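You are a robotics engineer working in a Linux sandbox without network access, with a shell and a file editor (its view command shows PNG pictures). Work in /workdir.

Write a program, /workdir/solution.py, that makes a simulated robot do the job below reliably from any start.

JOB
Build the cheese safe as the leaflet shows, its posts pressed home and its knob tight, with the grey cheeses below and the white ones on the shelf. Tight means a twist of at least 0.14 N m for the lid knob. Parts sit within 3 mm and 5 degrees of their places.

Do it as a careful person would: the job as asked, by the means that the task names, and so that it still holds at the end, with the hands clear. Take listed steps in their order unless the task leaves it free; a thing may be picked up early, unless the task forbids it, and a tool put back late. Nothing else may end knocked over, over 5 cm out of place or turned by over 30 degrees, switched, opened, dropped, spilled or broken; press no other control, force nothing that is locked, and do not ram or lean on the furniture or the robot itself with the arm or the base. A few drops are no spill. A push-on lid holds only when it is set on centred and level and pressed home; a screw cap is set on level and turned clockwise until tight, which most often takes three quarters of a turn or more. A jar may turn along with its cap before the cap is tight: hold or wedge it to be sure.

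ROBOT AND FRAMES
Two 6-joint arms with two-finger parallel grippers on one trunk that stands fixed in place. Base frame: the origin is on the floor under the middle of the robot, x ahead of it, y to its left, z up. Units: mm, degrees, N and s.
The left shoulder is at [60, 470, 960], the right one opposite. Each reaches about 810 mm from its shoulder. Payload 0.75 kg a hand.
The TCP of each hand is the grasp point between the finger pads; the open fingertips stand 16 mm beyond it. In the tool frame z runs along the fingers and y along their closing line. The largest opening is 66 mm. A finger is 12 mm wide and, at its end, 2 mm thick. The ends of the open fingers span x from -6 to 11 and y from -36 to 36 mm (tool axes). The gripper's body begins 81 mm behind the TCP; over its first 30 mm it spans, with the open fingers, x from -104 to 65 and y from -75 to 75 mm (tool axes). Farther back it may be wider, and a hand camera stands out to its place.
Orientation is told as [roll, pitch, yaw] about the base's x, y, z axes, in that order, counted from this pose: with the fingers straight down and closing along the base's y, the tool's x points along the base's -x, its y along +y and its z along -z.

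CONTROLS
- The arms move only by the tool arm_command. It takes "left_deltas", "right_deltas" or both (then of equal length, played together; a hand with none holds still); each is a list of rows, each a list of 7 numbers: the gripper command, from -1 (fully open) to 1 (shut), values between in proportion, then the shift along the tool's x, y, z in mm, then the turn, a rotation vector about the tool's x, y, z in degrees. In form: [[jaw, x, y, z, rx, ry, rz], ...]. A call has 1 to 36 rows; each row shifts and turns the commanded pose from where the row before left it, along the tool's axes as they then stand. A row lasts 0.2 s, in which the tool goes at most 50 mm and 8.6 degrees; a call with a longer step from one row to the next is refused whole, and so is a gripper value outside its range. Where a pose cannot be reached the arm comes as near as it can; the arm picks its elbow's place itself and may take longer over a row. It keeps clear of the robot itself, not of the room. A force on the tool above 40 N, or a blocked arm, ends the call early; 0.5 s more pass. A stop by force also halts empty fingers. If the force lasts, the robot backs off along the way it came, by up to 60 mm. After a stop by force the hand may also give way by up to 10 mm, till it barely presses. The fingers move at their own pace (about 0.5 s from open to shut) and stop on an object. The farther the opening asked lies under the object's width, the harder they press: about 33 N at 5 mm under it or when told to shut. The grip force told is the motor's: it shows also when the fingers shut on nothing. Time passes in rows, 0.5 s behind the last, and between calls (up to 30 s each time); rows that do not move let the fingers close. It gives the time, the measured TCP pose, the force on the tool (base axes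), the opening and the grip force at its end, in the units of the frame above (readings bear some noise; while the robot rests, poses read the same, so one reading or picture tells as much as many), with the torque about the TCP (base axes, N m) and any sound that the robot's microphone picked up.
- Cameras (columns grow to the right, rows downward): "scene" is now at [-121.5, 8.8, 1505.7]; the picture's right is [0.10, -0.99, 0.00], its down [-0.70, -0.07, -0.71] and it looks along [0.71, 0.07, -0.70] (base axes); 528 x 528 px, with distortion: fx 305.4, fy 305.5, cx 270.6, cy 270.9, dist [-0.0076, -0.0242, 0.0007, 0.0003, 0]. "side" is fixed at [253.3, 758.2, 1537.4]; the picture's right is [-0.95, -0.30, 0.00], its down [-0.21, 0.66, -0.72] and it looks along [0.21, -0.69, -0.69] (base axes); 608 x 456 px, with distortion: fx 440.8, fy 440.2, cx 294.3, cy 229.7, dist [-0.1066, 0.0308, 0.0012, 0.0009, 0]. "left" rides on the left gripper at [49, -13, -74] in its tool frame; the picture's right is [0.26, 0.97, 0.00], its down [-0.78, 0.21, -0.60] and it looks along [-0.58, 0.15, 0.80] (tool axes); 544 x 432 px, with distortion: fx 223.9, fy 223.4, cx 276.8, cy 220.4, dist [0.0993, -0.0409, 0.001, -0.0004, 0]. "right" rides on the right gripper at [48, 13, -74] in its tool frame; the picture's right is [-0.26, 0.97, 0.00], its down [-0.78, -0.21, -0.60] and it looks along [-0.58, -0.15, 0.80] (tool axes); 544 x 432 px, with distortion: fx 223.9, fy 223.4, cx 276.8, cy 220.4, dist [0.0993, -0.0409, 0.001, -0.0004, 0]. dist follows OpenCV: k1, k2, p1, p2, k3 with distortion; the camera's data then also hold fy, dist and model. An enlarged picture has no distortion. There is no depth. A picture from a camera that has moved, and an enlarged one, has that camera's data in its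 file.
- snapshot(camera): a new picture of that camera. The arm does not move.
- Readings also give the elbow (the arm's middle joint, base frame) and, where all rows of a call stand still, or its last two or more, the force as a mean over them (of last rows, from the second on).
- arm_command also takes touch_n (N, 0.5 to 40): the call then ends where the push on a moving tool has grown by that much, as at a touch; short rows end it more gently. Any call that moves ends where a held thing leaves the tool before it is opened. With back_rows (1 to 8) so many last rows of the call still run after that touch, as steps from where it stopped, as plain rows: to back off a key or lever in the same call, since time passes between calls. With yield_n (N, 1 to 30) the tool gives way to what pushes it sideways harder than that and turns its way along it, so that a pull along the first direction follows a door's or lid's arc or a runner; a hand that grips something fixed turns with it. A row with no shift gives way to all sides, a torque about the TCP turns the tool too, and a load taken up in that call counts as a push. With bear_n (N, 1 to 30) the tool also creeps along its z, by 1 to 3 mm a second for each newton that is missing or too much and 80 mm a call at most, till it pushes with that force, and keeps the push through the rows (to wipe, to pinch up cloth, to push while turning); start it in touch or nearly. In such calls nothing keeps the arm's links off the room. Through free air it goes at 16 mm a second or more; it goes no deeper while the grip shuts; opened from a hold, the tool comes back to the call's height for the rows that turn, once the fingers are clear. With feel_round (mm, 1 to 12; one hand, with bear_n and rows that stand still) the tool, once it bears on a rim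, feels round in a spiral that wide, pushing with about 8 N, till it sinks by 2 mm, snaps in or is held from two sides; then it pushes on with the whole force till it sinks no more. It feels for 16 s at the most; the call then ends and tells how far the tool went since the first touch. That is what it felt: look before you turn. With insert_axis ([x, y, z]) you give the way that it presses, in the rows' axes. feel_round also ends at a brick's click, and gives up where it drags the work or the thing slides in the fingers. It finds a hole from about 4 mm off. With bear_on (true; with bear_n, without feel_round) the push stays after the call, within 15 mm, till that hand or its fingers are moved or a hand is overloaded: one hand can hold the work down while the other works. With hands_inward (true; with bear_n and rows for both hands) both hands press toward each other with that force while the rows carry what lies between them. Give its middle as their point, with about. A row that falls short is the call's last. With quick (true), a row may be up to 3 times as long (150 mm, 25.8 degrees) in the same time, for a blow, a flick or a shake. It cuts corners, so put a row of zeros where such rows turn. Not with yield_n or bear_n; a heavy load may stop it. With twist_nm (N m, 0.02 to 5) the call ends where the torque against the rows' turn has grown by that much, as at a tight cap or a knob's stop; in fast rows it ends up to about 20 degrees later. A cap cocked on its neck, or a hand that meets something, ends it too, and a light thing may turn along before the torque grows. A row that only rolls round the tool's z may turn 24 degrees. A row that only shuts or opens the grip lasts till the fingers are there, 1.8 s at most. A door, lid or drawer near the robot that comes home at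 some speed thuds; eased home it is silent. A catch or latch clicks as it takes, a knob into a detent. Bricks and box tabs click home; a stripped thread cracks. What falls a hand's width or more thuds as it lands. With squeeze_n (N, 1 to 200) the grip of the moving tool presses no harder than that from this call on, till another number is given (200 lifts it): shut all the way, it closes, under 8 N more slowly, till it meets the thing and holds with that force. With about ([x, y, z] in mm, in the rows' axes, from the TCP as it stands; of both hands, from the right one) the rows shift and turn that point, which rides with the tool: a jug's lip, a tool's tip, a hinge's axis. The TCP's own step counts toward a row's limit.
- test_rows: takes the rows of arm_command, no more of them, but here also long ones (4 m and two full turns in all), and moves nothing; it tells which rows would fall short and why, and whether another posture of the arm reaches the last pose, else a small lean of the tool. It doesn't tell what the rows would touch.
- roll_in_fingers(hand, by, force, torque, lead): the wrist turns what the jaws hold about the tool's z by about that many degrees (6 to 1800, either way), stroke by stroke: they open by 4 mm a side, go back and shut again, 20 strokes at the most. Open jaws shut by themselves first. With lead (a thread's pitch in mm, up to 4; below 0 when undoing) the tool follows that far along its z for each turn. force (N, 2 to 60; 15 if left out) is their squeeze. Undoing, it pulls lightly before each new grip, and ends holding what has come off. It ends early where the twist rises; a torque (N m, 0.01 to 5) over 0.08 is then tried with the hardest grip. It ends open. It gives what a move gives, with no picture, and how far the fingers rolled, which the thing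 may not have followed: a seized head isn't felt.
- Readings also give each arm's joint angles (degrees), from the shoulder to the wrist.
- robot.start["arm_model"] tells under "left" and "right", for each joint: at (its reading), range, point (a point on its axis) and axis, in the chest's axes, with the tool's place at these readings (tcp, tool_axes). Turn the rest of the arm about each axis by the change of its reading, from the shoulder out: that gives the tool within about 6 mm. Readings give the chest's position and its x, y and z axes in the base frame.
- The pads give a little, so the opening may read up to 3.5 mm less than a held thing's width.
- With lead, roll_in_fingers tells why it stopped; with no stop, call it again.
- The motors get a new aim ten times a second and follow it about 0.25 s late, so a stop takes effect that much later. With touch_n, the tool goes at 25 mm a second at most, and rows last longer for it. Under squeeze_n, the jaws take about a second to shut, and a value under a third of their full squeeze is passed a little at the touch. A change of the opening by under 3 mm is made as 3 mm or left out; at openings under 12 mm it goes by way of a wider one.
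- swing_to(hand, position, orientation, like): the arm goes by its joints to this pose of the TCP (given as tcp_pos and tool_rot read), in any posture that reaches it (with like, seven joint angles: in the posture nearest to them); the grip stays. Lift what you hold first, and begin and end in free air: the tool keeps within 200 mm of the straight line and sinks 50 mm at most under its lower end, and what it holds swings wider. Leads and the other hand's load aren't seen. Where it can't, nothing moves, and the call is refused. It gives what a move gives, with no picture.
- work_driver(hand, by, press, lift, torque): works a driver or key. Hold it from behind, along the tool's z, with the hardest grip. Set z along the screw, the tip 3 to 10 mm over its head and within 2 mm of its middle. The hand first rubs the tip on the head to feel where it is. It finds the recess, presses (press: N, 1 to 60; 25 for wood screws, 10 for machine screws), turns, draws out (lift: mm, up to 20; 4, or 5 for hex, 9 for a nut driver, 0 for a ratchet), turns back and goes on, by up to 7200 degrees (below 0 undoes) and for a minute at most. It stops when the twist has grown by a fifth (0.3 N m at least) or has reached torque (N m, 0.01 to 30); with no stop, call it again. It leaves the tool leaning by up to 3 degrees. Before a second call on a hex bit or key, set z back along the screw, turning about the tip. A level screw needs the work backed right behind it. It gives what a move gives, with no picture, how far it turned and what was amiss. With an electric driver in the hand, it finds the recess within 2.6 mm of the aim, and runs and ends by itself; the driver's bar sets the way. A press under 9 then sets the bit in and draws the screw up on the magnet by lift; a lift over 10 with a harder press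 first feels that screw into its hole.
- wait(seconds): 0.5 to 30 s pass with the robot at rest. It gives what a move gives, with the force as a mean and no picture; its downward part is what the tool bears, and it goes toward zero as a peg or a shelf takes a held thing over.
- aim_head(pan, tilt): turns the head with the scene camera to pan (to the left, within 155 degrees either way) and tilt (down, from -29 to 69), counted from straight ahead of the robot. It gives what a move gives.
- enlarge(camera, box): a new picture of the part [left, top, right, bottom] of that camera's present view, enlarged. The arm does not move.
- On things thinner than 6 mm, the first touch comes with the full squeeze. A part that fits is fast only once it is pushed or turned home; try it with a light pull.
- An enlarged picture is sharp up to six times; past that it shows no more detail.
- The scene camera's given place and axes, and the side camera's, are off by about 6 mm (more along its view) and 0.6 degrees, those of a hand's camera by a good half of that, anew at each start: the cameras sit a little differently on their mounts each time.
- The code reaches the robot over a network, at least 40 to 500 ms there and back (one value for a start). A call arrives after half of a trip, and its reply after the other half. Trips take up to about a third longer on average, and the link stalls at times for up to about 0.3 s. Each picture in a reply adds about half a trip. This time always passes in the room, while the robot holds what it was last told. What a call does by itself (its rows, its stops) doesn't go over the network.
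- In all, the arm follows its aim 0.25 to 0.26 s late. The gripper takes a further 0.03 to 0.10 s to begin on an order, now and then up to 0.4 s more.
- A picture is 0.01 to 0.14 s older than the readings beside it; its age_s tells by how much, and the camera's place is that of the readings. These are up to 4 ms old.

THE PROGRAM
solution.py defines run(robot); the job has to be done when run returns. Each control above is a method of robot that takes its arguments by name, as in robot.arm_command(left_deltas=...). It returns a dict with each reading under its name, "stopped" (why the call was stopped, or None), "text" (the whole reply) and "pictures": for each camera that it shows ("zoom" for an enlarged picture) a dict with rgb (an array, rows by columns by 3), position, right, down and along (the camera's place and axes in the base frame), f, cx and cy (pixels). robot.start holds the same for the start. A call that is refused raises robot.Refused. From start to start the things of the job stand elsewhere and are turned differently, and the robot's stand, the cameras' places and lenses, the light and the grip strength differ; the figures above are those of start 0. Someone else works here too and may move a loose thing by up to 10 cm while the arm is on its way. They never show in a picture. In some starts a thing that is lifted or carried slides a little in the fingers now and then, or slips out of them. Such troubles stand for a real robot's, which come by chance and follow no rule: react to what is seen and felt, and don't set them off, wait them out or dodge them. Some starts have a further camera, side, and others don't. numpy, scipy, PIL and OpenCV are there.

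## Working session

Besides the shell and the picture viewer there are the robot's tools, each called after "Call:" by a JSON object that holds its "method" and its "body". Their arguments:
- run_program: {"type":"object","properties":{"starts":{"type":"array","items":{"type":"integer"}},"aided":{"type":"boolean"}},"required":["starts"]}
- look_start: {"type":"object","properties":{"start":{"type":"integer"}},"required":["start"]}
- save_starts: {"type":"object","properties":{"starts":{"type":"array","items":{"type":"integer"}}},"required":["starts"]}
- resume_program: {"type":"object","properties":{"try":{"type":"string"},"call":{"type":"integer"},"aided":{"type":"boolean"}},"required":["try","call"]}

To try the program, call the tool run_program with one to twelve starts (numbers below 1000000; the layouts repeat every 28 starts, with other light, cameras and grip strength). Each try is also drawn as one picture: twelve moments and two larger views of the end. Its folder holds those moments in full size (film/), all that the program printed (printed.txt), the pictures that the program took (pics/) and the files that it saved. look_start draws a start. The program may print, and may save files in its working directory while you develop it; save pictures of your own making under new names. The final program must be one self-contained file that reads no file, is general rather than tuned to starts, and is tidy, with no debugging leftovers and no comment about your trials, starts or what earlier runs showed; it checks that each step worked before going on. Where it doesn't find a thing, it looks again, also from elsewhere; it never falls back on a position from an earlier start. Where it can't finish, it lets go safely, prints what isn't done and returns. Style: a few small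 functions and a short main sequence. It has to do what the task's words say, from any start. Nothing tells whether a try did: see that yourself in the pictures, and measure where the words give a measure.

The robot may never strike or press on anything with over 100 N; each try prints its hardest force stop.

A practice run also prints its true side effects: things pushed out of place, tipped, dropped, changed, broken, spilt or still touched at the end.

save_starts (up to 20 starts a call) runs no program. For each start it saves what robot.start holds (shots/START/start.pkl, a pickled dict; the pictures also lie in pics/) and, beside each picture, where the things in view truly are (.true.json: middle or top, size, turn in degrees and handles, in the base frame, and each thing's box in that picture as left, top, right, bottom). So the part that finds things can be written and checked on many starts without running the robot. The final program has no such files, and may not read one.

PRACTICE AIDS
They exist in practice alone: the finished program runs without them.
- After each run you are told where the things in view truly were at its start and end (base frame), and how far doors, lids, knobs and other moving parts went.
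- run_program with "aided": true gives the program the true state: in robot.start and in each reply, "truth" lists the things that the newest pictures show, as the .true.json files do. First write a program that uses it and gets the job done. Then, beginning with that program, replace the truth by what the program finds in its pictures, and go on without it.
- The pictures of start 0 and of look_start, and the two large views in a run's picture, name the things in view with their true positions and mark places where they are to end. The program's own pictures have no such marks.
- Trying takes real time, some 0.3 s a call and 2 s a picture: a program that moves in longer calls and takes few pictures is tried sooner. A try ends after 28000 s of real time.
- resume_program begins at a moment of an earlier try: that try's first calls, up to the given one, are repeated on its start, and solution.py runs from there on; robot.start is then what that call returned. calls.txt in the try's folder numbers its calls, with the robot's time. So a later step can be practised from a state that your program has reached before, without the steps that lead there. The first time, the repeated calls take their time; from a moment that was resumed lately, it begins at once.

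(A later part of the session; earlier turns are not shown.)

```bash
cd /workdir; cat src/30_vision.py
```

```text
# ---------------------------------------------------------------- fitting shapes to pictures

BINS = 12


def picture_pose(picture):
    left, _, right = np.linalg.svd(np.c_[picture['right'], picture['down'], picture['along']])
    return pose(picture['position'], left @ right)


class Camera(Body):
    def __init__(self, name, picture, local, parent):
        super().__init__(name, None, local, parent)
        self.f, self.centre = picture['f'], np.array([picture['cx'], picture['cy']])
        self.size = np.array(picture['rgb'].shape[1::-1])

    def project(self, points):
        """The points' pixels, and the points in the camera's frame."""
        p = carry(inverse(self.pose), points)
        return self.centre + self.f * p[:, :2] / np.maximum(p[:, 2:], 1e-3), p

    def shoot(self, robot, points, most):
        """A picture without distortion, enlarged up to most times on the points."""
        pixels = np.clip(self.project(points)[0], 0, self.size) if points is not None else np.outer((0, 1), self.size)
        half = self.size / 2 * np.clip((1.1 * np.ptp(pixels, axis=0) / self.size).max(), 1 / most, 1)
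        middle = np.clip((pixels.min(0) + pixels.max(0)) / 2, half, self.size - half)
        return robot.enlarge(camera=self.name, box=np.r_[middle - half, middle + half].tolist())['pictures']['zoom']


class View(Camera):
    """A picture without distortion, and the edges in it."""

    def __init__(self, picture, camera):
        super().__init__(camera.name, picture, np.eye(4), camera)
        self.rgb = picture['rgb']
        smooth = cv2.GaussianBlur(self.rgb.astype(np.float32), (0, 0), 1.1)
        self.gx, self.gy = (cv2.Sobel(smooth, -1, *d, scale=1 / 8) for d in ((1, 0), (0, 1)))
        self.faint = max(1.2, 2.5 * np.percentile(np.linalg.norm(self.gx, axis=2), 45))
        self.maps = {}

    def rays(self, pixels):
        flat = (np.asarray(pixels, float) - self.centre) / self.f
        return np.c_[flat, np.ones(len(flat))] @ self.pose[:3, :3].T

    def may_show(self, body):
        pixels, p = self.project(carry(body.pose, body.shape.bounds))
        return p[:, 2].max() > 0 and (pixels.max(0) > 0).all() and (pixels.min(0) < self.size).all()

    def flow(self, points):
        """How each point's pixel moves with the point."""
        p = self.project(points)[1]
        lens = np.zeros((len(p), 2, 3))
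        lens[:, 0, 0] = lens[:, 1, 1] = 1
        lens[:, :, 2] = -p[:, :2] / p[:, 2:]
        return self.f / p[:, 2, None, None] * lens @ self.pose[:3, :3].T

    def nearness(self, reach):
        """For each edge direction, how much nearer than usual each pixel is to such an edge."""
        if 0 not in self.maps:
            xx, xy, yy = ((a * b).sum(2) for a, b in ((self.gx, self.gx), (self.gx, self.gy), (self.gy, self.gy)))
            angle, power = np.arctan2(2 * xy, xx - yy) / 2, np.sqrt(xx + yy)
            gx, gy = (np.int16(40 * power * way(angle)) for way in (np.cos, np.sin))
            edge = cv2.Canny(gx, gy, 40 * self.faint, 70 * self.faint, L2gradient=True) > 0
            along = [np.abs(wrap(angle * BINS / np.pi - k, BINS)) < 1 for k in range(BINS)]
            self.maps[0] = [cv2.distanceTransform(np.uint8(~(edge & a)), cv2.DIST_L2, 3) for a in along]
        if reach not in self.maps:
            near = [np.exp(-np.minimum(d / reach, 9) ** 2 / 2) for d in self.maps[0]]
            near = np.array([n - .8 * cv2.blur(n, (int(8 * reach + 9),) * 2) for n in near])
            self.maps[reach] = np.pad(near, ((0, 0), (1, 1), (1, 1)))
        return self.maps[reach]

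    def crossings(self, pixels, normals, reach):
        """The offsets and strengths of the edges that lie along each pixel's normal."""
        along = np.c_[-normals[:, 1], normals[:, 0]]
        offsets = np.arange(-reach - 1, reach + 2)
        across = aside = 0
        for side in (-2, 0, 2):
            at = np.float32((pixels + side * along)[:, None] + offsets[:, None] * normals[:, None])
            gx, gy = (cv2.remap(g, at, None, cv2.INTER_LINEAR) for g in (self.gx, self.gy))
            across = across + (gx * normals[:, 0, None, None] + gy * normals[:, 1, None, None]) / 3
            aside = aside + np.abs(gx * along[:, 0, None, None] + gy * along[:, 1, None, None]) / 3
        across, aside = np.linalg.norm(across, axis=2), np.linalg.norm(aside, axis=2)
        a, b, c = across[:, :-2], across[:, 1:-1], across[:, 2:]
        clear = (b - 2 * aside[:, 1:-1]) / self.faint
        strength = np.where((b > a) & (b >= c), np.clip(clear, 0, 5) / 5, 0)
        return offsets[1:-1] + np.clip((a - c) / np.minimum(2 * (a + c - 2 * b), -1e-6), -1, 1), strength


def hidden(eye, points, bodies):
    out = np.zeros(len(points), bool)
    for body in bodies:
        back = inverse(body.pose)
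        own_eye, own = carry(back, eye), carry(back, points)
        for block in body.shape.blocks:
            out |= block.hides(own_eye, own)
    return out


class Marks:
    """The points on a body's lines that a view should show."""

    def __init__(self, view, body, bodies, gap=7, most=220):
        self.view, self.body = view, body
        own, ways = body.shape.lines(carry(inverse(body.pose), view.at))
        pixels, p = view.project(carry(body.pose, own))
        keep = np.nonzero((p[:, 2] > 15) & ((pixels > 6) & (pixels < view.size - 7)).all(1))[0]
        keep = keep[np.sort(np.unique(pixels[keep] // gap @ [1, 1000], return_index=True)[1])]
        keep = keep[np.linspace(0, len(keep) - 1, min(len(keep), 3 * most)).astype(int)]
        keep = keep[~hidden(view.at, carry(body.pose, own[keep]), [b for b in bodies if b is not body and view.may_show(b)])]
        keep = keep[np.linspace(0, len(keep) - 1, min(len(keep), most)).astype(int)]
        self.own, self.ways = own[keep], ways[keep]

    def linear(self, free):
        """Pixels, edge normals, and the pixels' rates with the free bodies' shifts and turns."""
        points = carry(self.body.pose, self.own)
        flow = self.view.flow(points)
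        way = unit(np.einsum('nij,nj->ni', flow, self.ways @ self.body.pose[:3, :3].T))
        rates = np.zeros((len(points), 2, 6 * len(free)))
        for k, body in enumerate(free):
            sign = (body in self.body.line()) - (body in self.view.line())
            if sign:
                axes = body.pose[:3, :3]
                turns = np.cross(axes.T, (points - body.at)[:, None]).transpose(0, 2, 1)
                rates[:, :, 6 * k:6 * k + 6] = sign * np.concatenate([flow @ axes, flow @ np.radians(turns)], 2)
        return self.view.project(points)[0], np.c_[-way[:, 1], way[:, 0]], rates


class Belief:
    """The joint uncertainty of all poses: what a picture tells of some bodies corrects the others too."""

    def __init__(self):
        self.bodies, self.cover = [], np.zeros((0, 0))

    def rows(self, body):
        if body not in self.bodies:
            self.bodies.append(body)
            self.cover = np.pad(self.cover, (0, 6))
        return 6 * self.bodies.index(body) + np.arange(6)

    def doubt(self, body, spread, keep=1., frame=None):
        """Keeps that share of the body's error, and adds a new one, along and about the axes of the frame."""
        rows, T = self.rows(body), np.eye(4) if frame is None else inverse(body.pose) @ frame
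        root = np.kron(np.eye(2), T[:3, :3])
        root[:3, 3:] = np.radians(np.cross(T[:3, 3], T[:3, :3].T).T)
        self.cover[rows] *= keep
        self.cover[:, rows] *= keep
        self.cover[np.ix_(rows, rows)] += (root * np.square(spread)) @ root.T

    def rates(self, bodies):
        out = np.zeros((6 * len(bodies), len(self.cover)))
        for k, body in enumerate(bodies):
            out[6 * k:6 * k + 6, self.rows(body)] = body.rates()
        return out

    def learn(self, fit):
        shift = fit.shift
        fit.undo()
        gain = np.linalg.solve(fit.prior, self.rates(fit.free) @ self.cover).T
        for body, step in zip(self.bodies, (gain @ shift).reshape(-1, 6)):
            body.nudge(step)
        self.cover = self.cover - gain @ (fit.prior - fit.cover) @ gain.T
        self.cover = (self.cover + self.cover.T) / 2


class Fit:
    """Moves bodies, as far as the belief allows, till the seen ones' lines lie on the views' edges."""

    def __init__(self, views, seen, bodies, belief):
        self.views, self.seen, self.bodies = views, seen, bodies
        self.mark()
        moving = {body for m in self.marks for body in set(m.body.line()) ^ set(m.view.line())}
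        self.free = [body for body in belief.bodies if body in moving]
        self.start = [body.local for body in self.free]
        rates = belief.rates(self.free)
        self.prior = rates @ belief.cover @ rates.T + 1e-5 * np.eye(len(rates))
        self.cover, self.shift, self.met = self.prior, np.zeros(len(self.prior)), {}
        self.random = np.random.default_rng(0)

    def mark(self):
        marks = [Marks(view, body, self.bodies) for view in self.views for body in self.seen if view.may_show(body)]
        self.marks = [m for m in marks if len(m.own) > 3]

    def move_to(self, shift):
        self.shift = shift
        for body, start, step in zip(self.free, self.start, shift.reshape(-1, 6)):
            body.local = start @ pose(step[:3], step[3:])

    def search(self, tries=2000):
        """Finds the rough poses: a cloud of guesses along the six least known ways is drawn together."""
        if not self.marks:
            return self
        linear = [[part[::1 + len(m.own) // 70] for part in m.linear(self.free)] for m in self.marks]
        root = np.linalg.cholesky(self.prior)
        flow = np.concatenate([rates for *_, rates in linear]) @ root
        power, ways = np.linalg.eigh(np.einsum('nij,nik->jk', flow, flow) / len(flow))
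        power, ways = power[-6:], root @ ways[:, -6:]
        cloud = self.random.normal(size=(tries, 6)) * self.random.uniform(.5, 1.5, (tries, 1))
        cloud[0] = 0
        for k, reach in enumerate([r for r in (12, 8, 5) if r < np.sqrt(power.sum()) / 2] + [3, 3, 2, 2]):
            score = -(cloud ** 2).sum(1) / 6
            for m, (pixels, normals, rates) in zip(self.marks, linear):
                at = np.float32(rates @ ways) @ np.float32(cloud.T) + np.float32(pixels[:, :, None] + 1.5)
                u, v = (np.clip(at[:, i], 0, m.view.size[i] + 1).astype(np.int32) for i in (0, 1))
                way = np.round(np.arctan2(normals[:, 1], normals[:, 0]) * BINS / np.pi).astype(int) % BINS
                score += m.view.nearness(reach)[way[:, None], v, u].sum(0)
            best = cloud[np.argsort(-score)[:tries // 60]]
            jitter = self.random.uniform(.3, 1.5, (tries, 1)) / np.sqrt(power / (.6 * reach) ** 2 + 2 + k)
            cloud = best[self.random.integers(len(best), size=tries)] + jitter * self.random.normal(size=cloud.shape)
            cloud[:len(best)] = best
        self.move_to(ways @ best[0])
        self.mark()
        return self

    def polish(self, reaches=(5, 3, 2, 1.3)):
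        """Settles the poses on the edges, and notes how well each body's lines are met."""
        weight = np.linalg.inv(self.prior)
        for reach in reaches if self.marks else ():
            found, span = [], int(2.5 * reach) + 2
            for m in self.marks:
                pixels, normals, rates = m.linear(self.free)
                found.append((np.einsum('ni,nij->nj', normals, rates), *m.view.crossings(pixels, normals, span)))
            rates, offsets, strength = (np.vstack(part) for part in zip(*found))
            step = np.zeros(len(weight))
            for _ in range(6):
                miss = offsets - (rates @ step)[:, None]
                likely = strength * np.exp(-(miss / reach) ** 2 / 2)
                share = likely / (.08 + likely.sum(1, keepdims=True))
                firm = rates.T @ (rates * share.sum(1)[:, None]) / 4 + weight
                step += np.linalg.solve(firm, rates.T @ (share * miss).sum(1) / 4 - weight @ (self.shift + step))
            self.cover = np.linalg.inv(firm)
            self.move_to(self.shift + step)
            hits = np.split(likely.max(1) > .12, np.cumsum([len(m.own) for m in self.marks])[:-1])
            self.met = dict(zip(self.marks, hits))
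        return self

    def count(self, body=None, view=None):
        """How many marks of a body or a view there are, and what share of them lies on an edge."""
        hits = [h for m, h in self.met.items() if body in (None, m.body) and view in (None, m.view)]
        total = sum(map(len, hits))
        return total, sum(h.sum() for h in hits) / max(total, 1)

    def shows(self, body, least):
        """Whether that share of the body's lines is met, and some of those along each of its axes."""
        count, share = self.count(body)
        if count < 8 or share < least:
            return False
        hits, axes = np.hstack([(h, np.abs(m.ways).argmax(1)) for m, h in self.met.items() if m.body is body])
        return all(hits[axes == k].mean() > .15 for k in range(3) if (axes == k).sum() > max(20, count / 8))

    def undo(self):
        self.move_to(0 * self.shift)
```

```bash
cd /workdir; cat src/40_arm.py src/50_plan.py
```

```text
# ---------------------------------------------------------------- the arms

DOWN = np.diag([-1., 1, -1])
UPPER, CRANK, FOREARM, HAND = 305.9, 11.31, 300., 199.7
LIMITS = np.array([[-175, 175], [-104, 70], [2, 178], [-175, 175], [4, 126], [-175, 175]])
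SAG = np.array([0, .15, .14, .55, .3, 0])               # degrees per N m of the arm's own weight
SOFT = np.array([.5, .17, .17, 1., .6, 1.])             # degrees per N m of a push
FRICTION = np.array([.22, .38, .42, .15, .1, .12])      # degrees that a joint trails its command
SLACK = np.array([2, 2, 2, .5, .5, .5])                 # the part of a hand's error that changes with posture


def about(axis, degrees):
    c, s = np.cos(np.radians(degrees)), np.sin(np.radians(degrees))
    return np.array([[c, 0, s], [0, 1, 0], [-s, 0, c]] if axis == 1 else [[c, -s, 0], [s, c, 0], [0, 0, 1]])


def apart(one, two):
    """How far two poses lie apart, a degree counting as 3 mm."""
    return np.linalg.norm(step_of(inverse(one) @ two) * (1, 1, 1, 3, 3, 3))


def between(one, two, count):
    """So many poses on the straight way from one to two."""
    step = step_of(inverse(one) @ two)
    return [one @ pose(*np.split(step * k / count, 2)) for k in range(1, count + 1)]


def read_pose(reading, side):
    turn = Rotation.from_euler('xyz', reading[side + '_tool_rot'], degrees=True)
    return pose(reading[side + '_tcp_pos'], turn.as_matrix() @ DOWN)


class Chain:
    """An arm's joints: waist, shoulder, elbow, forearm roll, wrist pitch, wrist roll."""

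    def __init__(self, shoulder):
        self.shoulder, self.sign = np.array(shoulder, float), -np.sign(shoulder[1])

    def links(self, q):
        """The tool's pose, a point on each joint's axis, and the axes."""
        waist = about(2, self.sign * q[0])
        fore = waist @ about(1, q[1] + q[2])
        elbow = self.shoulder + UPPER * (waist @ about(1, q[1] + CRANK))[:, 2]
        wrist = elbow + FOREARM * fore[:, 2]
        rolled = fore @ about(2, self.sign * q[3])
        tool = rolled @ about(1, q[4]) @ about(2, self.sign * q[5])
        axes = [(0, 0, self.sign), waist[:, 1], waist[:, 1], self.sign * fore[:, 2], rolled[:, 1], self.sign * tool[:, 2]]
        points = [self.shoulder, self.shoulder, elbow, wrist, wrist, wrist]
        return pose(wrist + HAND * tool[:, 2], tool), np.array(points), np.array(axes)

    def tool(self, q):
        return self.links(q)[0]

    def rates(self, q):
        """The tool's shift and turn (base axes) for a degree of each joint."""
        tool, points, axes = self.links(q)
        return np.vstack([np.radians(np.cross(axes, tool[:3, 3] - points)).T, axes.T])

    def weight(self, q):
        """The torque (N m) of the arm's own weight about each joint."""
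        tool, points, axes = self.links(q)
        masses = ((points[1] + points[2]) / 2, 8, 2), ((points[2] + points[3]) / 2, 9, 4), (carry(tool, (0, 0, -100)), 9, 6)
        return sum((np.cross(at - points, (0, 0, -newton / 1000)) * axes).sum(1) * (np.arange(6) < carriers)
                   for at, newton, carriers in masses)

    def spare(self, tool):
        """How much farther the wrist could reach."""
        return UPPER + FOREARM - np.linalg.norm(carry(tool, (0, 0, -HAND)) - self.shoulder)

    def joints(self, tool, like=None):
        """The joint angles for a tool pose (or as near as the arm reaches), with the wrist posed like that."""
        x, y, z = carry(tool, (0, 0, -HAND)) - self.shoulder
        far = np.sqrt(x * x + y * y + z * z)
        bend = np.arccos(np.clip((far ** 2 - UPPER ** 2 - FOREARM ** 2) / (2 * UPPER * FOREARM), -1, 1))
        lift = np.degrees(np.arccos(z / far) - np.arcsin(FOREARM * np.sin(bend) / far))
        waist, bend = np.degrees([np.arctan2(y, x), bend])
        R = (about(2, waist) @ about(1, lift + bend)).T @ tool[:3, :3]
        roll, pitch, twist = np.degrees(np.arctan2([R[1, 2], np.hypot(*R[:2, 2]), R[2, 1]], [R[0, 2], R[2, 2], -R[2, 0]]))
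        both = [np.array([self.sign * waist, lift - CRANK, bend + CRANK, wrap(self.sign * roll + k), pitch * s,
                          wrap(self.sign * twist + k)]) for k, s in ((0, 1), (180, -1))]
        return both[0] if like is None else min(both, key=lambda q: np.abs(q - like).sum())


class Arm(Body):
    """An arm whose joints read wrong by unknown offsets; its hand rides on it with some slack."""

    def __init__(self, robot, side, belief):
        super().__init__(side)
        self.robot, self.belief, self.chain = robot, belief, Chain((60, 470 if side == 'left' else -470, 960))
        self.hand = Body('hand', GRIPPER, parent=self)
        self.fingers = [Body('finger', finger_shape(sign), parent=self.hand) for sign in (1, -1)]
        picture = robot.start['pictures'][side]
        self.camera = Camera(side, picture, inverse(read_pose(robot.start, side)) @ picture_pose(picture), self.hand)
        self.mount, self.load, self.jaw, self.command, self.heard = self.camera.local, None, WIDEST, None, ''
        self.q, self.offsets, self.way, self.trim = None, np.zeros(6), np.zeros(6), np.zeros((3, 6))
        self.read(robot.start)
        self.seen_from = self.local
        belief.doubt(self, (1.5, .6, .6, 3.5, 1.6, 1.3))
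        belief.doubt(self.hand, SLACK)
        belief.doubt(self.camera, (3, 3, 4, .4, .4, .4))

    @property
    def joints(self):
        return self.chain.joints(self.hand.pose, self.q)

    @property
    def parts(self):
        _, points, axes = self.chain.links(self.q + self.offsets)
        ways = unit(np.diff(points[1:4], axis=0))
        limbs = [pose(at, np.c_[np.cross(axes[1], way), axes[1], way]) for at, way in zip(points[1:], ways)]
        return [self.hand, *self.fingers] + [Body('limb', LIMB, T) for T in limbs]

    @property
    def pinch(self):
        return self.hand.pose @ pose((3, 0, 6))

    def rates(self):
        return np.vstack([self.local[:3, :3].T @ part for part in np.split(self.chain.rates(self.q + self.offsets), 2)])

    def nudge(self, step):
        self.offsets = self.offsets + step
        self.local = self.chain.tool(self.q + self.offsets)

    def stand_at(self, tool):
        self.q = self.chain.joints(tool, self.q)
        self.nudge(0)

    def read(self, reply):
        self.q = np.delete(reply[self.name + '_joint angles'], 2)
        self.stand_at(read_pose(reply, self.name))
        self.opening, self.force = reply[self.name + '_opening'], np.array(reply[self.name + '_ft_force'])
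        self.twist = reply[self.name + '_torque'][2]
        self.heard += reply.get('heard') or ''
        for finger, sign in zip(self.fingers, (1, -1)):
            finger.local = pose((0, sign * self.opening / 2, 0))

    def view(self, points=None, most=2.5):
        """A picture from the hand's camera. What was known of the slack fades with the way since the last one."""
        picture = self.camera.shoot(self.robot, points, most)
        self.stand_at(picture_pose(picture) @ inverse(self.mount))
        keep = np.exp(-(apart(self.seen_from, self.local) / 170) ** 2 / 2 - .01)
        self.hand.local, self.seen_from = pose(*np.split(keep * step_of(self.hand.local), 2)), self.local
        self.belief.doubt(self.hand, SLACK * np.sqrt(1 - keep ** 2), keep)
        return View(picture, self.camera)

    def lag(self, q, way):
        """How far the command has to lead joints that move that way."""
        weight = self.chain.weight(q)
        friction = FRICTION + .3 * SAG * np.abs(weight) * (0, 1, 0, 0, 0, 0)
        return way * friction - SAG * weight + self.trim[np.sign(way).astype(int), np.arange(6)]

    def sync(self):
        """Makes the commanded pose known, without moving."""
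        self.command = self.chain.tool(self.q + self.lag(self.q, 0 * self.way))
        angles = Rotation.from_matrix(self.command[:3, :3] @ DOWN).as_euler('xyz', degrees=True)
        self.read(self.robot.swing_to(hand=self.name, position=self.command[:3, 3].tolist(), orientation=angles.tolist(),
                                      like=np.insert(self.q, 2, 0).tolist()))

    def commands(self, path, push=(0, 0, 0)):
        """The commanded poses that lead the true hand along the path while it pushes with that force."""
        at, self.moved, out = self.q, np.zeros(6), []
        for T in path:
            q = self.chain.joints(T @ inverse(self.hand.local), at + self.offsets) - self.offsets
            torque = np.degrees(self.chain.rates(q + self.offsets)[:3].T @ push) / 1000
            moves = np.abs(q - at) > .03
            way = np.where(moves, np.sign(q - at), self.way)
            if not out and (way != self.way).any():
                out.append(self.chain.tool(at + self.lag(at, way) + SOFT * torque))
            self.moved = np.where(way == self.way, self.moved, 0) + np.abs(q - at) * moves
            at, self.way = np.where(moves, q, at), way
            out.append(self.chain.tool(at + self.lag(at, way) + SOFT * torque))
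        return out

    def row(self, goal):
        step, self.command = step_of(inverse(self.command) @ goal), goal
        return [1 - 2 * self.jaw / WIDEST, *step.tolist()]

    def follow(self, path, push=(0, 0, 0), free=True):
        """Moves along the path. After a move through free air, the joints' lag is learnt."""
        drive({self: self.commands(path, push)})
        if free:
            miss = self.chain.joints(self.command, self.q) - self.q - self.lag(self.q, self.way)
            self.trim[self.way.astype(int), np.arange(6)] += .4 * np.clip(miss, -.4, .4) * (self.moved > .1)

    def glide(self, goal, gap=12, **how):
        self.follow(between(self.hand.pose, goal, int(apart(self.hand.pose, goal) / gap) + 1), **how)

    def settle(self, goal, point=(0, 0, 0), within=.7, upright=.8):
        """Goes to the goal, and corrects till that point of the tool is there; a miss in height counts less."""
        for _ in range(4):
            self.glide(goal)
            if np.linalg.norm((carry(self.hand.pose, point) - carry(goal, point)) * (1, 1, upright)) < within:
                break

    def grip(self, opening, **how):
        self.jaw = opening
        drive({self: [self.command] * 2}, **how)


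def drive(commands, **how):
    """Sends the arms through their commanded poses, together."""
    rows = {arm: [] for arm in commands}
    for goals in zip(*commands.values()):
        count = int(max(apart(arm.command, goal) for arm, goal in zip(commands, goals)) / 25) + 1
        for arm, goal in zip(commands, goals):
            rows[arm] += [arm.row(T) for T in between(arm.command, goal, count)]
    for k in range(0, len(rows[arm]), 36):
        reply = arm.robot.arm_command(**{a.name + '_deltas': r[k:k + 36] for a, r in rows.items()}, **how)
        for arm in commands:
            arm.read(reply)
        if reply['stopped'] or 'out of reach' in reply['text']:
            for arm in commands:
                arm.sync()
            raise Trouble(reply['stopped'] or 'the arm fell short')

# ---------------------------------------------------------------- choosing grips and ways

def aim(heading, tilt, roll=0):
    """The turn of a tool that leans from straight down by tilt, toward that heading."""
    return about(2, heading) @ about(1, -tilt) @ DOWN @ about(2, roll)


def grip_at(point, heading, tilt, roll, depth=4):
    """A tool pose with the point between the pads, so far beyond the TCP."""
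    return pose(point, aim(heading, tilt, roll)) @ pose((-3, 0, -depth))


def lifted(T, rise):
    return pose((0, 0, rise)) @ T


def backed(T, way):
    return T @ pose((0, 0, -way))


class Room:
    """The solids that an arm has to keep clear of."""

    def __init__(self, things):
        solids = [(thing.pose, np.array(solid[:3]), solid[3]) for thing in things for solid in thing.shape.solids]
        self.back = np.array([inverse(T @ pose(ranges.mean(1))) for T, ranges, _ in solids])
        self.radius = np.array([radius for *_, radius in solids])
        self.half = np.array([np.ptp(ranges, axis=1) / 2 - (radius, radius, 0) for _, ranges, radius in solids])

    def gaps(self, points, k=slice(None)):
        """The distance from each solid to each point."""
        own = points @ self.back[k, :3, :3].transpose(0, 2, 1) + self.back[k, None, :3, 3]
        out = np.maximum(np.abs(own) - self.half[k, None], 0)
        return np.hypot(np.maximum(np.hypot(out[..., 0], out[..., 1]) - self.radius[k, None], 0), out[..., 2])

    def gap(self, points, weights=1):
        middle = points.mean(0, keepdims=True)
        near = self.gaps(middle)[:, 0] < np.linalg.norm(points - middle, axis=1).max() + 40
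        return (self.gaps(points, near) * weights).min(initial=40)

    def clearance(self, chain, q, opening):
        """How far the hand and the forearm stay off; the fingertips' gaps count more, as they are known best."""
        tool, (_, _, elbow, wrist, *_), _ = chain.links(q)
        fingers = np.vstack([(FINGER_SKIN + (0, opening / 2, 0)) * (1, side, 1) for side in (1, -1)])
        limb = np.vstack([np.linspace(carry(tool, (0, 0, -150)), wrist, 3), np.linspace(wrist, elbow, 10)])
        return min(self.gap(carry(tool, fingers), np.interp(fingers[:, 2], (-40, 10), (1, 2.5))),
                   self.gap(carry(tool, PALM_SKIN)), self.gaps(limb).min() - 36)


def strain(chain, tool):
    """The joint angles for a tool pose, and a cost that grows near the ends of the reach and the joints."""
    spare, q = chain.spare(tool), chain.joints(tool)
    play = min((q - LIMITS[:, 0]).min(), (LIMITS[:, 1] - q).min())
    return q, (12 / spare) ** 2 + (9 / play) ** 2 if spare > 3 and play > 5 else np.inf


def station_cost(arm, room, tool, opening, rise, most=np.inf):
    """The cost of taking or leaving a thing with this tool pose, and the free pose to come from and go to."""
    (q, cost), (high, more) = strain(arm.chain, tool), strain(arm.chain, lifted(tool, rise))
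    cost = max(cost, more) + (np.abs(q - high).max() / 60) ** 2
    if cost >= most:
        return np.inf, None
    gap = room.clearance(arm.chain, q, opening)
    if gap < 1 or cost + (10 / gap) ** 2 >= most:
        return np.inf, None
    ways = []
    for out in (backed(tool, 50), lifted(backed(tool, 35), 25), lifted(tool, 45), lifted(backed(tool, 20), 55)):
        (end, extra), middle = strain(arm.chain, out), arm.chain.joints(between(tool, out, 2)[0])
        if extra < np.inf:
            gaps = [gap] + [room.clearance(arm.chain, joints, opening) / share for joints, share in ((middle, 1), (end, 1.5))]
            ways.append((cost + extra / 4 + (10 / max(min(gaps), .1)) ** 2, out))
    return min(ways, key=lambda way: way[0], default=(np.inf, None))


def raised(chain, q, rise):
    """The joints with the tool that much higher, and drawn in as far as the reach needs."""
    tool = lifted(chain.tool(q), rise)
    wrist = carry(tool, (0, 0, -HAND)) - chain.shoulder
    share = min(1, np.sqrt(max(585 ** 2 - wrist[2] ** 2, 1)) / np.hypot(*wrist[:2]))
    return np.clip(chain.joints(pose((*(share - 1) * wrist[:2], 0)) @ tool), LIMITS[:, 0] + 8, LIMITS[:, 1] - 8)


def route(arm, room, goal, least=.4):
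    """Tool poses on a clear way to the goal's joint angles, led over the things as far as needed; or None."""
    chain, start = arm.chain, arm.joints
    load = [carry(arm.load.local, points) for points in arm.load.shape.skins()] if arm.load else []

    def gap(q):
        return min([room.clearance(chain, q, max(arm.jaw, arm.opening))] + [room.gap(carry(chain.tool(q), p)) for p in load])

    ends, ways = [(chain.tool(q), gap(q)) for q in (start, goal)], []
    for first, last in sorted(product((0, 50, 110, 190), repeat=2), key=sum):
        knots = [start] + [raised(chain, q, rise) for q, rise in ((start, first), (goal, last)) if rise] + [goal]
        path = [q for a, b in zip(knots, knots[1:])
                for q in np.linspace(a, b, int(max(np.abs(b - a) * (9, 9, 8, 4, 4, 3)) / 20) + 2)[1:]]
        tools = [chain.tool(q) for q in path]
        wanted = [min([22] + [.8 * free + .1 * apart(end, tool) for end, free in ends]) for tool in tools]
        ways.append((min((gap(q) + 1) / (need + 1) for q, need in zip(path, wanted)), tools))
        if ways[-1][0] >= 1:
            break
    share, tools = max(ways, key=lambda way: way[0])
    return tools if share > least else None
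```

```bash
cd /workdir; cat src/60_bench.py src/65_survey.py src/70_kinds.py
```

```text
# ---------------------------------------------------------------- the bench

PARK = np.array([-32, -5, 85, 0, 75, 0.])
STANDING = np.array([1, 1, .05, .03, .03, 1.])
SLIP = np.array([1, .3, 1, .8, 2, .8])
WOBBLE = np.array([.15, .15, .05, .03, .03, .1])


class Bench:
    """The arms, the cameras, the things, and what is believed of their poses."""

    def __init__(self, robot):
        self.robot, self.belief, self.things, self.watcher = robot, Belief(), [], None
        picture = robot.start['pictures']['scene']
        self.head = Body('head', local=picture_pose(picture))
        self.eye = Camera('scene', picture, np.eye(4), self.head)
        self.belief.doubt(self.eye, (5, 5, 8, .5, .5, .5))
        self.table = Body('table', SHAPES['table'])
        self.arms = [Arm(robot, side, self.belief) for side in ('left', 'right')]

    @property
    def base(self):
        return self.named('base')[0]

    def named(self, name):
        return [thing for thing in self.things if thing.name == name]

    def add(self, name, local, parent, spread=None):
        thing = Body(name, SHAPES[name], local, parent)
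        self.things.append(thing)
        if spread is not None:
            self.belief.doubt(thing, spread)
        return thing

    def hand_over(self, thing, parent, spread, local=None):
        """From now on the thing rides on that parent."""
        thing.put(thing.pose if local is None else parent.pose @ local, parent)
        self.belief.doubt(thing, spread, keep=0)

    def room(self, without=None, extra=()):
        return Room([self.table, *extra] + [thing for thing in self.things if thing is not without])

    def view(self, points, most=6):
        return View(self.eye.shoot(self.robot, points, most), self.eye)

    def other(self, arm):
        return self.arms[arm is self.arms[0]]

    def match(self, views, seen, least=.4):
        """Fits the bodies to the views, leaving out those that don't fit; returns those that did."""
        bodies = self.things + [part for arm in self.arms for part in arm.parts]
        while True:
            fit = Fit(views, seen, bodies, self.belief).search().polish()
            tried, seen = seen, [body for body in seen if fit.shows(body, least)]
            if seen and all(body in seen or fit.count(body)[0] < 25 for body in tried):
                self.belief.learn(fit)
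                return seen
            fit.undo()
            if not seen:
                return []

    def seek(self, views, thing, spread, frame=None):
        """Looks for a thing with more and more doubt of its pose."""
        for scale, least in ((1, .7), (4, .65), (1, .45)):
            before = self.belief.cover.copy()
            self.belief.doubt(thing, scale * spread, frame=frame)
            if self.match(views, [thing], least):
                return [thing]
            self.belief.cover = before
        return []

    def panorama(self):
        """Three enlarged pictures side by side, which show the whole work top."""
        wide, side = self.eye.size[0], self.eye.size[0] / 3
        top = round(self.eye.project(carry(self.table.pose, [(490, 0, 30)]))[0][0, 1] - side / 2)
        tiles = [self.robot.enlarge(camera='scene', box=[k * side, top, (k + 1) * side, top + side])['pictures']['zoom']
                 for k in (0, 2, 1)]
        whole = {**tiles[2], 'cx': tiles[2]['cx'] + wide, 'rgb': np.tile(tiles[2]['rgb'], (1, 3, 1))}
        for tile in tiles:
            s = whole['f'] / tile['f']
            warp = np.array([[s, 0, whole['cx'] - s * tile['cx']], [0, s, whole['cy'] - s * tile['cy']]])
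            cv2.warpAffine(tile['rgb'], warp, whole['rgb'].shape[1::-1], whole['rgb'], borderMode=cv2.BORDER_TRANSPARENT)
        return View(whole, self.eye)

    def look(self, arm, points=None):
        """Corrects the poses of the hand, its load and the things; the head and a watching hand look at the points."""
        views, found = [arm.view()], []
        if points is not None:
            views += [self.view(points)] + [other.view(points) for other in self.arms if other is self.watcher]
        for view in views:
            found += self.match([view], [thing for thing in self.things if thing is not arm.load])
        return found + (self.seek(views, arm.load, SLIP, arm.pinch) if arm.load else [])

    def travel(self, arm, tool):
        path = route(arm, self.room(arm.load, self.other(arm).parts), arm.chain.joints(tool))
        if path is None:
            raise Trouble('there is no clear way')
        self.watcher = None if self.watcher is arm else self.watcher
        arm.follow(path)

    def watch(self, arm, points, tool):
        """Brings the idle hand to where it sees the points from another side than the working hand, bound for the tool pose."""
        other, middle, spots = self.other(arm), points.mean(0), []
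        other.jaw = WIDEST
        room, sight = self.room(extra=arm.parts + [Body('hand', GRIPPER, tool)]), unit(middle - arm.camera.at)
        for heading, tilt, far in product(range(-120, 121, 15), (45, 55, 65, 75), (170, 220)):
            spot = backed(pose(middle + (0, 0, 35), aim(heading, tilt, 180)), far)
            (q, cost), eye = strain(other.chain, spot), (spot @ other.mount)[:3, 3]
            if cost < 1 and room.clearance(other.chain, q, WIDEST) > 35:
                spots.append((cost + 3 * hidden(eye, points, arm.parts).mean() + (unit(middle - eye) @ sight) ** 2, spot))
        for _, spot in sorted(spots, key=lambda spot: spot[0])[:8]:
            if route(other, room, other.chain.joints(spot), least=.9):
                self.travel(other, spot)
                self.watcher = other
                return

    def park(self, *arms):
        for arm in arms:
            if np.abs(arm.joints - PARK).max() > 5:
                self.travel(arm, arm.chain.tool(PARK))

    def calibrate(self, arm):
        """Finds the camera's place on the hand from the fingers, and the joints' offsets from the kit."""
        middle = self.base.at
        for tilt, heading, opening in ((15, 25, WIDEST), (35, -15, 18)):
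            spot = np.array([middle[0] - 110, middle[1] / 2 - 170 * arm.chain.sign, middle[2] + 230])
            arm.jaw = opening
            self.travel(arm, pose(spot, aim(heading * arm.chain.sign, tilt, 180)))
            views = [arm.view()]
            self.match(views, arm.fingers)
            if not self.match(views, self.things):
                raise Trouble(f'the {arm.name} hand does not see the kit')


# ---------------------------------------------------------------- finding the things

AREA, CELL, WORK_TOP = ((320, 760), (-660, 660)), 110, 780
ON_ITS_SIDE = pose(turn=(0, 90, 0))
KIT = {  # how many there are, the turn after which one looks the same, and how it stands on the work top
    'base': (1, 180, pose((0, 0, BASE_HIGH))), 'lid': (1, 180, pose()), 'shelf': (1, 180, pose()),
    'post': (4, 90, pose((0, 0, TENON))), 'end panel': (2, 360, pose()), 'long panel': (2, 180, pose()),
    'white cheese': (2, 0, pose()), 'grey cheese': (2, 0, pose()), 'knob': (1, 0, pose())}


def guesses(view, shape, rest, period, area):
    """Poses in the area, the likeliest first, in which the shape's lines lie near the view's edges."""
    size = np.linalg.norm(shape.bounds[:, :2], axis=1).max()
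    shifts = box(*[np.arange(2.5, CELL, 5) - CELL / 2] * 2, [0])
    near, own_shifts, found = view.nearness(4), np.float32(shifts @ view.pose[:3, :3]), []
    for centre in box(*[np.arange(low + CELL / 2, high, CELL) for low, high in area], [0]):
        for yaw in np.linspace(-period / 2, period / 2, int(period * size / 500) + 1, endpoint=False):
            body = Body('', shape, spin(yaw, centre) @ rest)
            marks = Marks(view, body, [], most=90)
            if len(marks.own) > 9:
                normals = marks.linear([])[1]
                way = np.round(np.arctan2(normals[:, 1], normals[:, 0]) * BINS / np.pi).astype(int) % BINS
                p = np.float32(view.project(carry(body.pose, marks.own))[1])[:, None] + own_shifts
                u, v = (np.clip(view.f * p[..., k] / p[..., 2] + view.centre[k] + 1.5, 0, view.size[k] + 1).astype(int) for k in (0, 1))
                score = near[way[:, None], v, u].sum(0) / (len(way) + 10)
                for _ in range(3):
                    best = score.argmax()
                    found.append((score[best], pose(shifts[best]) @ body.pose))
                    score[np.linalg.norm(shifts - shifts[best], axis=1) < 20] = -1
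    return sorted(found, key=lambda guess: -guess[0])
# ---------------------------------------------------------------- how each part is handled

HOVER, THREAD, TIGHT = 14, 3, .14


class Kind:
    """How a part is handled. Grips are (tool pose on the part, cost); turns are its symmetries.

    It comes free of its holder after a lift by out, and meets the rim of its place at the height rim. Where the
    reach demands it, it may be taken with skewed jaws, or be left to slide the last of the way down its grooves.
    """

    def __init__(self, grips, turns, width, opening, out, rim, play, squeeze=200, guide=0, skews=(0,), slides=(0,)):
        self.grips, self.turns = sorted(grips, key=lambda grip: grip[1]), turns
        self.width, self.opening, self.out, self.rim, self.squeeze = width, opening, out, rim, squeeze
        self.play, self.guide, self.skews, self.slides, self.release = np.array(play), guide, skews, slides, width + 10


def leaning(points, headings, tilts, rolls=(180, 0), depth=4):
    """Grips from these points, headings and tilts; those with the camera on top see more and are preferred."""
    return [(grip_at(point, heading, tilt, roll, depth), cost + (roll == 0))
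            for (point, cost), heading, tilt, roll in product(points, headings, tilts, rolls)]


def rail_grips(places, headings):
    return leaning([((0, y, HIGH - 9), abs(y) / 50) for y in places], headings, range(0, 81, 10), depth=7)


QUARTERS, ANY_TURN, IN_GROOVES = range(0, 360, 90), range(0, 360, 10), (.5, .7, 4, .5, .3, .3)
POST_FOOT = Kind(leaning([((0, 0, z), z / 30) for z in (25, 45, 65)], QUARTERS, range(30, 81, 10)), [0], 24, 44, 0, 0, STANDING)
ROUND = Kind(leaning([((0, 0, 19), 0)], [0], range(12, 70, 8), depth=3) + leaning([((0, 0, 18), 2)], [0], range(12, 70, 8), depth=7),
             ANY_TURN, 49, 64, 40, 0, STANDING * 2, squeeze=4.5)
KINDS = {
    'post': Kind(leaning([((0, 0, z), z / 200) for z in (60, 85, 110)], [0], range(30, 81, 10), [180]),
                 QUARTERS, 24, 44, 28, TENON, (.2, .2, 1, .2, .2, .5)),
    'grey cheese': ROUND, 'white cheese': ROUND,
    'end panel': Kind(rail_grips(range(-40, 41, 20), (90, -90)), [0], 6, 24, 32, POST_HIGH, IN_GROOVES,
                      guide=10, slides=(0, 10, 20)),
    'long panel': Kind(rail_grips(range(-75, 76, 25), [90]), (0, 180), 6, 26, 32, POST_HIGH, IN_GROOVES,
                       guide=10, skews=(0, 5, -5, 8, -8), slides=(0, 10, 20, 30)),
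    'shelf': Kind(leaning([((0, 0, 32), 0)], range(0, 180, 10), range(20, 71, 10), depth=6),
                  (0, 180), 18, 36, 25, POST_HIGH - LEDGE_HIGH, (1.5, 1.5, 2, 1, 1, 1)),
    'lid': Kind(leaning([((0, 0, 24), 0)], range(0, 180, 10), range(20, 61, 8), depth=11), (0, 180), 8, 26, 25, LID_UNDER, (2, 2, 2, 1, 1, 1)),
    'knob': Kind(leaning([((0, 0, 25), 0)], [0], range(20, 61, 8)), ANY_TURN, 34, 52, 30, STUD - THREAD, (1, 1, 2, 1, 1, 0), squeeze=22)}


class Plan:
    """Which arm takes a thing by which grip, and which of the equal poses of its place it goes to."""

    def __init__(self, bench, thing, place, kind=None, arms=None, most=np.inf):
        self.thing, self.kind, self.cost, self.arm, self.final = thing, kind or KINDS[thing.name], most, None, True
        kind, rooms = self.kind, (bench.room(thing, extra=[place]), bench.room())
        for (grip, cost), arm in product(kind.grips, arms or bench.arms):
            ends = [(lifted(grip, slide), kind.rim + HOVER - slide, slide / 8) for slide in kind.slides]
            more, last, end, way_out = self.station(arm, rooms[0], place, ends, kind.release, self.cost - cost)
            starts = [(pose(grip[:3, 3], about(2, skew) @ grip[:3, :3]), kind.out, abs(skew) / 3) for skew in kind.skews]
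            rest, first, start, way_in = self.station(arm, rooms[1], thing, starts, kind.opening, self.cost - cost - more)
            if cost + more + rest < self.cost:
                self.cost, self.arm, self.entry, self.exit = cost + more + rest, arm, way_in, way_out
                self.grip, self.pick, self.slide = spin(first) @ grip, spin(first) @ start, end[2, 3] - grip[2, 3]
                self.place = Body(place.name, place.shape, place.local @ spin(last - first), place.parent)

    def station(self, arm, room, body, choices, opening, most):
        """The cheapest of these tool poses on the body, in any of its turns, and the free way to it."""
        best = np.inf, None, None, None
        for (grip, rise, extra), turn in product(choices, self.kind.turns if most > 0 else ()):
            tool = body.pose @ spin(turn) @ grip
            cost, free = station_cost(arm, room, tool, opening, rise, min(best[0], most) - extra)
            if cost + extra < best[0]:
                best = cost + extra, turn, grip, inverse(tool) @ free
        return best

    @property
    def rim(self):
        return self.kind.rim * self.final

    def tool(self, rise=0, aside=(0, 0)):
        """The tool pose that holds the thing so far over its place."""
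        return pose((*aside, rise)) @ self.place.pose @ inverse(self.thing.local)

    def height(self):
        return self.thing.at[2] - self.place.at[2]

    def astray(self):
        """How far the thing's corners lie aside from the line over its place."""
        corners = self.thing.shape.bounds * ((0, 0, 1) if self.kind.turns is ANY_TURN else 1)
        return np.linalg.norm((carry(self.thing.pose, corners) - carry(self.place.pose, corners))[:, :2], axis=1).max()

    def outline(self, rise):
        """Points around the thing so far over its place, and around the rim."""
        corners = self.thing.shape.bounds + np.sign(self.thing.shape.bounds - self.thing.shape.bounds.mean(0)) * 20
        return carry(lifted(self.place.pose, rise), corners)


def choose(bench, things, place):
    """The best plan for one of these things; where the way by a resting place is better, the plan to go there."""
    best = min((Plan(bench, thing, place, most=60) for thing in things), key=lambda plan: plan.cost)
    cost = best.cost - 4
    for thing, spot in product(things, resting_places(bench, place) if cost > 4 else ()):
        first, home = Plan(bench, thing, spot, most=cost), (thing.local, thing.parent)
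        thing.local, thing.parent = spot.local, spot.parent
        second = Plan(bench, thing, place, most=cost - first.cost)
        thing.local, thing.parent = home
        if first.arm and second.arm:
            best, cost, first.final = first, first.cost + second.cost, False
    if best.arm is None:
        raise Trouble(f'the {place.name} is out of reach')
    return best


def resting_places(bench, place):
    """Where one hand can leave a thing for the other."""
    if place.name == 'lid':
        return [Body('lid', place.shape, pose((-22, y, POST_HIGH)), bench.base) for y in (-35, 35)]
    if place.name in ('grey cheese', 'white cheese', 'knob'):
        return [Body(place.name, place.shape, pose((-4, y, TENON)), *bench.named('stand')) for y in (0, -60, 60)]
    return []
```

```bash
cd /workdir; cat src/80_skills.py src/90_main.py; cat mk.sh
```

```text
# ---------------------------------------------------------------- taking and leaving things

def sight(bench, arm, things, points=None):
    """Looks, and insists on seeing these things."""
    found = bench.look(arm, points)
    for thing in things:
        if thing not in found:
            raise Trouble(f'the {thing.name} is not where it was')


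def grasp(bench, plan):
    arm, thing, kind = plan.arm, plan.thing, plan.kind
    arm.jaw = kind.opening
    bench.travel(arm, thing.pose @ plan.pick @ plan.entry)
    sight(bench, arm, [thing])
    arm.glide(thing.pose @ plan.pick @ between(plan.entry, np.eye(4), 2)[0])
    sight(bench, arm, [thing])
    arm.settle(thing.pose @ plan.pick, within=1.3)
    sight(bench, arm, [thing])
    arm.grip(0, squeeze_n=kind.squeeze)
    if not kind.width - 4.5 < arm.opening < kind.width + 3:
        raise Trouble(f'the fingers missed the {thing.name}')


def take(bench, plan):
    arm, thing = plan.arm, plan.thing
    bench.park(bench.other(arm))
    grasp(bench, plan)
    arm.load = thing
    bench.hand_over(thing, arm.hand, (1.2, 1.2, 1.2, 1.5, 1.5, 1.5), inverse(plan.grip))
    arm.glide(lifted(arm.hand.pose, plan.kind.out), free=False)
    sight(bench, arm, [thing])


def line_up(bench, plan):
    """Brings the held thing just over the rim of its place."""
    arm, rise = plan.arm, plan.rim + 8
    for _ in range(5):
        sight(bench, arm, [plan.thing], plan.outline(rise))
        if plan.height() < plan.rim + 8 and plan.astray() < 1.6:
            break
        rise = plan.rim + (4 if plan.astray() < 5 else 8)
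        arm.settle(plan.tool(rise), plan.thing.local[:3, 3], upright=.3)


def sink(bench, plan, rise):
    """Lowers the held thing to that height; while it sticks, it circles under a light push. Tells whether it got there."""
    arm = plan.arm
    arm.glide(plan.tool(rise), gap=5, free=False)
    for radius in (0, 1, 1.8, 2.6, 3.5):
        if radius:
            circle = [plan.tool(plan.height(), aside) for aside in ring(radius, 0, count=12)[:, :2]]
            arm.follow(circle + [plan.tool(rise)], push=(0, 0, -2), free=False)
        bench.belief.doubt(bench.base, WOBBLE * 3)
        sight(bench, arm, [plan.thing], plan.outline(rise))
        if lean_of(plan.thing.pose) > 6:
            return False
        if plan.height() < max(rise, plan.slide) + 3.5:
            return True
    return False


def lower(bench, plan):
    """Leads the held thing past the rim and down to its seat; tells whether it got there."""
    for rise in plan.rim - np.array([7, 20, 50, 90]):
        if rise > plan.slide + 4:
            if not sink(bench, plan, rise):
                return False
            if plan.kind.guide:
                plan.arm.grip(0, squeeze_n=plan.kind.guide)
    for _ in range(3):
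        seated = sink(bench, plan, plan.slide - 1)
        if not seated or plan.astray() < 1.6 or plan.kind.guide:
            break
    return seated


def put_in(bench, plan):
    arm = plan.arm
    bench.travel(arm, plan.tool(plan.rim + HOVER))
    bench.watch(arm, plan.outline(plan.rim), plan.tool(plan.slide))
    for _ in range(3):
        line_up(bench, plan)
        if lower(bench, plan):
            return
        arm.grip(0, squeeze_n=plan.kind.squeeze)
        arm.glide(lifted(arm.hand.pose, plan.rim + HOVER - plan.height()), free=False)
    raise Trouble(f'the {plan.thing.name} does not go in')


def press(arm, tool, forces):
    """Pushes down harder and harder till something snaps; tells whether it did."""
    arm.heard = ''
    for force in forces:
        arm.follow([tool] * 3, push=(0, 0, -force), free=False)
        if 'snap' in arm.heard:
            break
    arm.follow([arm.hand.pose], free=False)
    return 'snap' in arm.heard


def press_post(bench, plan):
    press(plan.arm, plan.tool(-1), (8, 14, 19, 24))


FASTEN = {'post': press_post}


def leave(bench, plan):
    """Lets go, draws back and tells how far the thing sits off its place."""
    arm, thing = plan.arm, plan.thing
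    arm.grip(plan.kind.release)
    arm.load = None
    bench.hand_over(thing, plan.place.parent, plan.kind.play, plan.place.local)
    arm.glide(arm.hand.pose @ plan.exit, free=False)
    bench.belief.doubt(bench.base, WOBBLE * 3)
    sight(bench, arm, [thing], plan.outline(0))
    return step_of(inverse(plan.place.pose) @ thing.pose)


def mount(bench, name, local, parent):
    """Brings a part of that name to its place, trying again when something goes wrong."""
    place = Body(name, SHAPES[name], local, parent)
    things = [thing for thing in bench.named(name) if thing.parent is bench.table]
    for _ in range(5):
        try:
            plan = choose(bench, things, place)
            things = [plan.thing]
            take(bench, plan)
            put_in(bench, plan)
            if plan.final and name in FASTEN:
                FASTEN[name](bench, plan)
            leave(bench, plan)
            if plan.final:
                return plan.thing
        except Trouble as trouble:
            recover(bench, trouble)
    raise Trouble(f'the {name} is not in its place')


def draw_near(bench, way=41):
    """Draws the base toward the robot by its two near posts, so that its far side comes within reach."""
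    base, goal = bench.base, bench.base.at - (way, 0, 0)
    posts = sorted(sorted(bench.named('post'), key=lambda post: post.at[0])[:2], key=lambda post: -post.at[1])
    plans = [Plan(bench, post, Body('post', post.shape, pose((-way, 0, 0)) @ post.pose), POST_FOOT, [arm])
             for arm, post in zip(bench.arms, posts)]
    for plan in plans:
        grasp(bench, plan)
    for _ in range(3):
        shift, before = (goal - base.at) * (1, 1, 0), [arm.hand.pose for arm in bench.arms]
        if np.linalg.norm(shift) < 4:
            break
        drive({arm: arm.commands(between(T, pose(shift) @ T, 8), 2.5 * unit(shift)) for arm, T in zip(bench.arms, before)})
        went = np.mean([arm.hand.at - T[:3, 3] for arm, T in zip(bench.arms, before)], axis=0)
        base.put(pose(went * (1, 1, 0)) @ base.pose, bench.table)
        bench.belief.doubt(base, STANDING * 2)
        bench.match([bench.view(carry(base.pose, base.shape.bounds * 1.3))], [base] + bench.named('post'))
    for plan in plans:
        plan.arm.grip(POST_FOOT.opening)
    for plan in plans:
        plan.arm.glide(plan.arm.hand.pose @ plan.exit, free=False)
        bench.look(plan.arm)


def knob_grip(at, heading, tilt):
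    return grip_at(at + (0, 0, 25), heading, tilt, 0)


def longest_stroke(bench, knob):
    """The arm, its tilt, and its first and last heading for the longest clockwise stroke about the knob."""
    room, best = bench.room(knob), (0,)
    for arm, tilt in product(bench.arms, (44, 50, 56)):
        first = 150
        for heading in range(150, -151, -5):
            q, cost = strain(arm.chain, knob_grip(knob.at, heading, tilt))
            if cost > .4 or room.clearance(arm.chain, q, WIDEST) < 10:
                first = heading - 5
            elif first - heading > best[0]:
                best = first - heading, arm, tilt, (first + heading) / 2
    if best[0] < 30:
        raise Trouble('the knob is out of reach')
    span, arm, tilt, middle = best
    return arm, tilt, middle + min(span, 100) / 2, middle - min(span, 100) / 2


def is_tight(twists):
    """The readings hold some 0.05 N m of the joints' friction, so the last ones have to lie well over the mark."""
    return any(min(twists[-count:]) > TIGHT + margin for count, margin in ((2, .12), (4, .07), (8, .04)))


def tighten(bench):
    """Turns the knob stroke by stroke till it is tight, and keeps the lid in the middle as it goes."""
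    (knob,), (lid,), kind = bench.named('knob'), bench.named('lid'), KINDS['knob']
    arm, tilt, first, last = longest_stroke(bench, knob)
    twists = [0]

    def look():
        bench.belief.doubt(lid, (1, 1, 0, 0, 0, .6))
        bench.belief.doubt(knob, (0, 0, .2, 0, 0, 0))
        bench.belief.doubt(bench.base, WOBBLE * 4)
        sight(bench, arm, [knob, lid], carry(lid.pose, lid.shape.bounds * (1, 1, 6) - (0, 0, 100)))

    bench.park(bench.other(arm))
    arm.jaw = kind.opening
    bench.travel(arm, backed(knob_grip(knob.at, first, tilt), 40))
    for _ in range(int(2000 / (first - last))):
        look()
        arm.settle(knob_grip(knob.at, first, tilt), within=1.2)
        arm.grip(0, squeeze_n=kind.squeeze)
        heading, middle = first, np.r_[bench.base.at[:2], knob.at[2]]
        while heading > last and not is_tight(twists):
            heading = max(heading - (10 if max(twists[-3:]) < .11 else 2.5), last)
            arm.glide(knob_grip(middle, heading, tilt), push=(0, 0, -2), free=False)
            twists.append(arm.twist)
        if is_tight(twists):
            break
        arm.grip(kind.opening)
        arm.follow([knob_grip(knob.at, heading, tilt) for heading in np.linspace(last, first, 10)])
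    for _ in range(3):
        look()
        aside = (bench.base.at - lid.at) * (1, 1, 0)
        if np.linalg.norm(aside) < 1.5:
            break
        arm.glide(pose(aside) @ arm.hand.pose, push=1.5 * unit(aside), free=False)
    arm.grip(kind.opening)
    arm.glide(backed(arm.hand.pose, 50))
    if not is_tight(twists):
        raise Trouble('the knob does not get tight')
def run(robot):
    pass
#!/bin/bash
# mk.sh [appendix files]: builds solution.py
cd /workdir; cat src/*.py "$@" > solution.py; python3 -c "exec(open('solution.py').read())"
```

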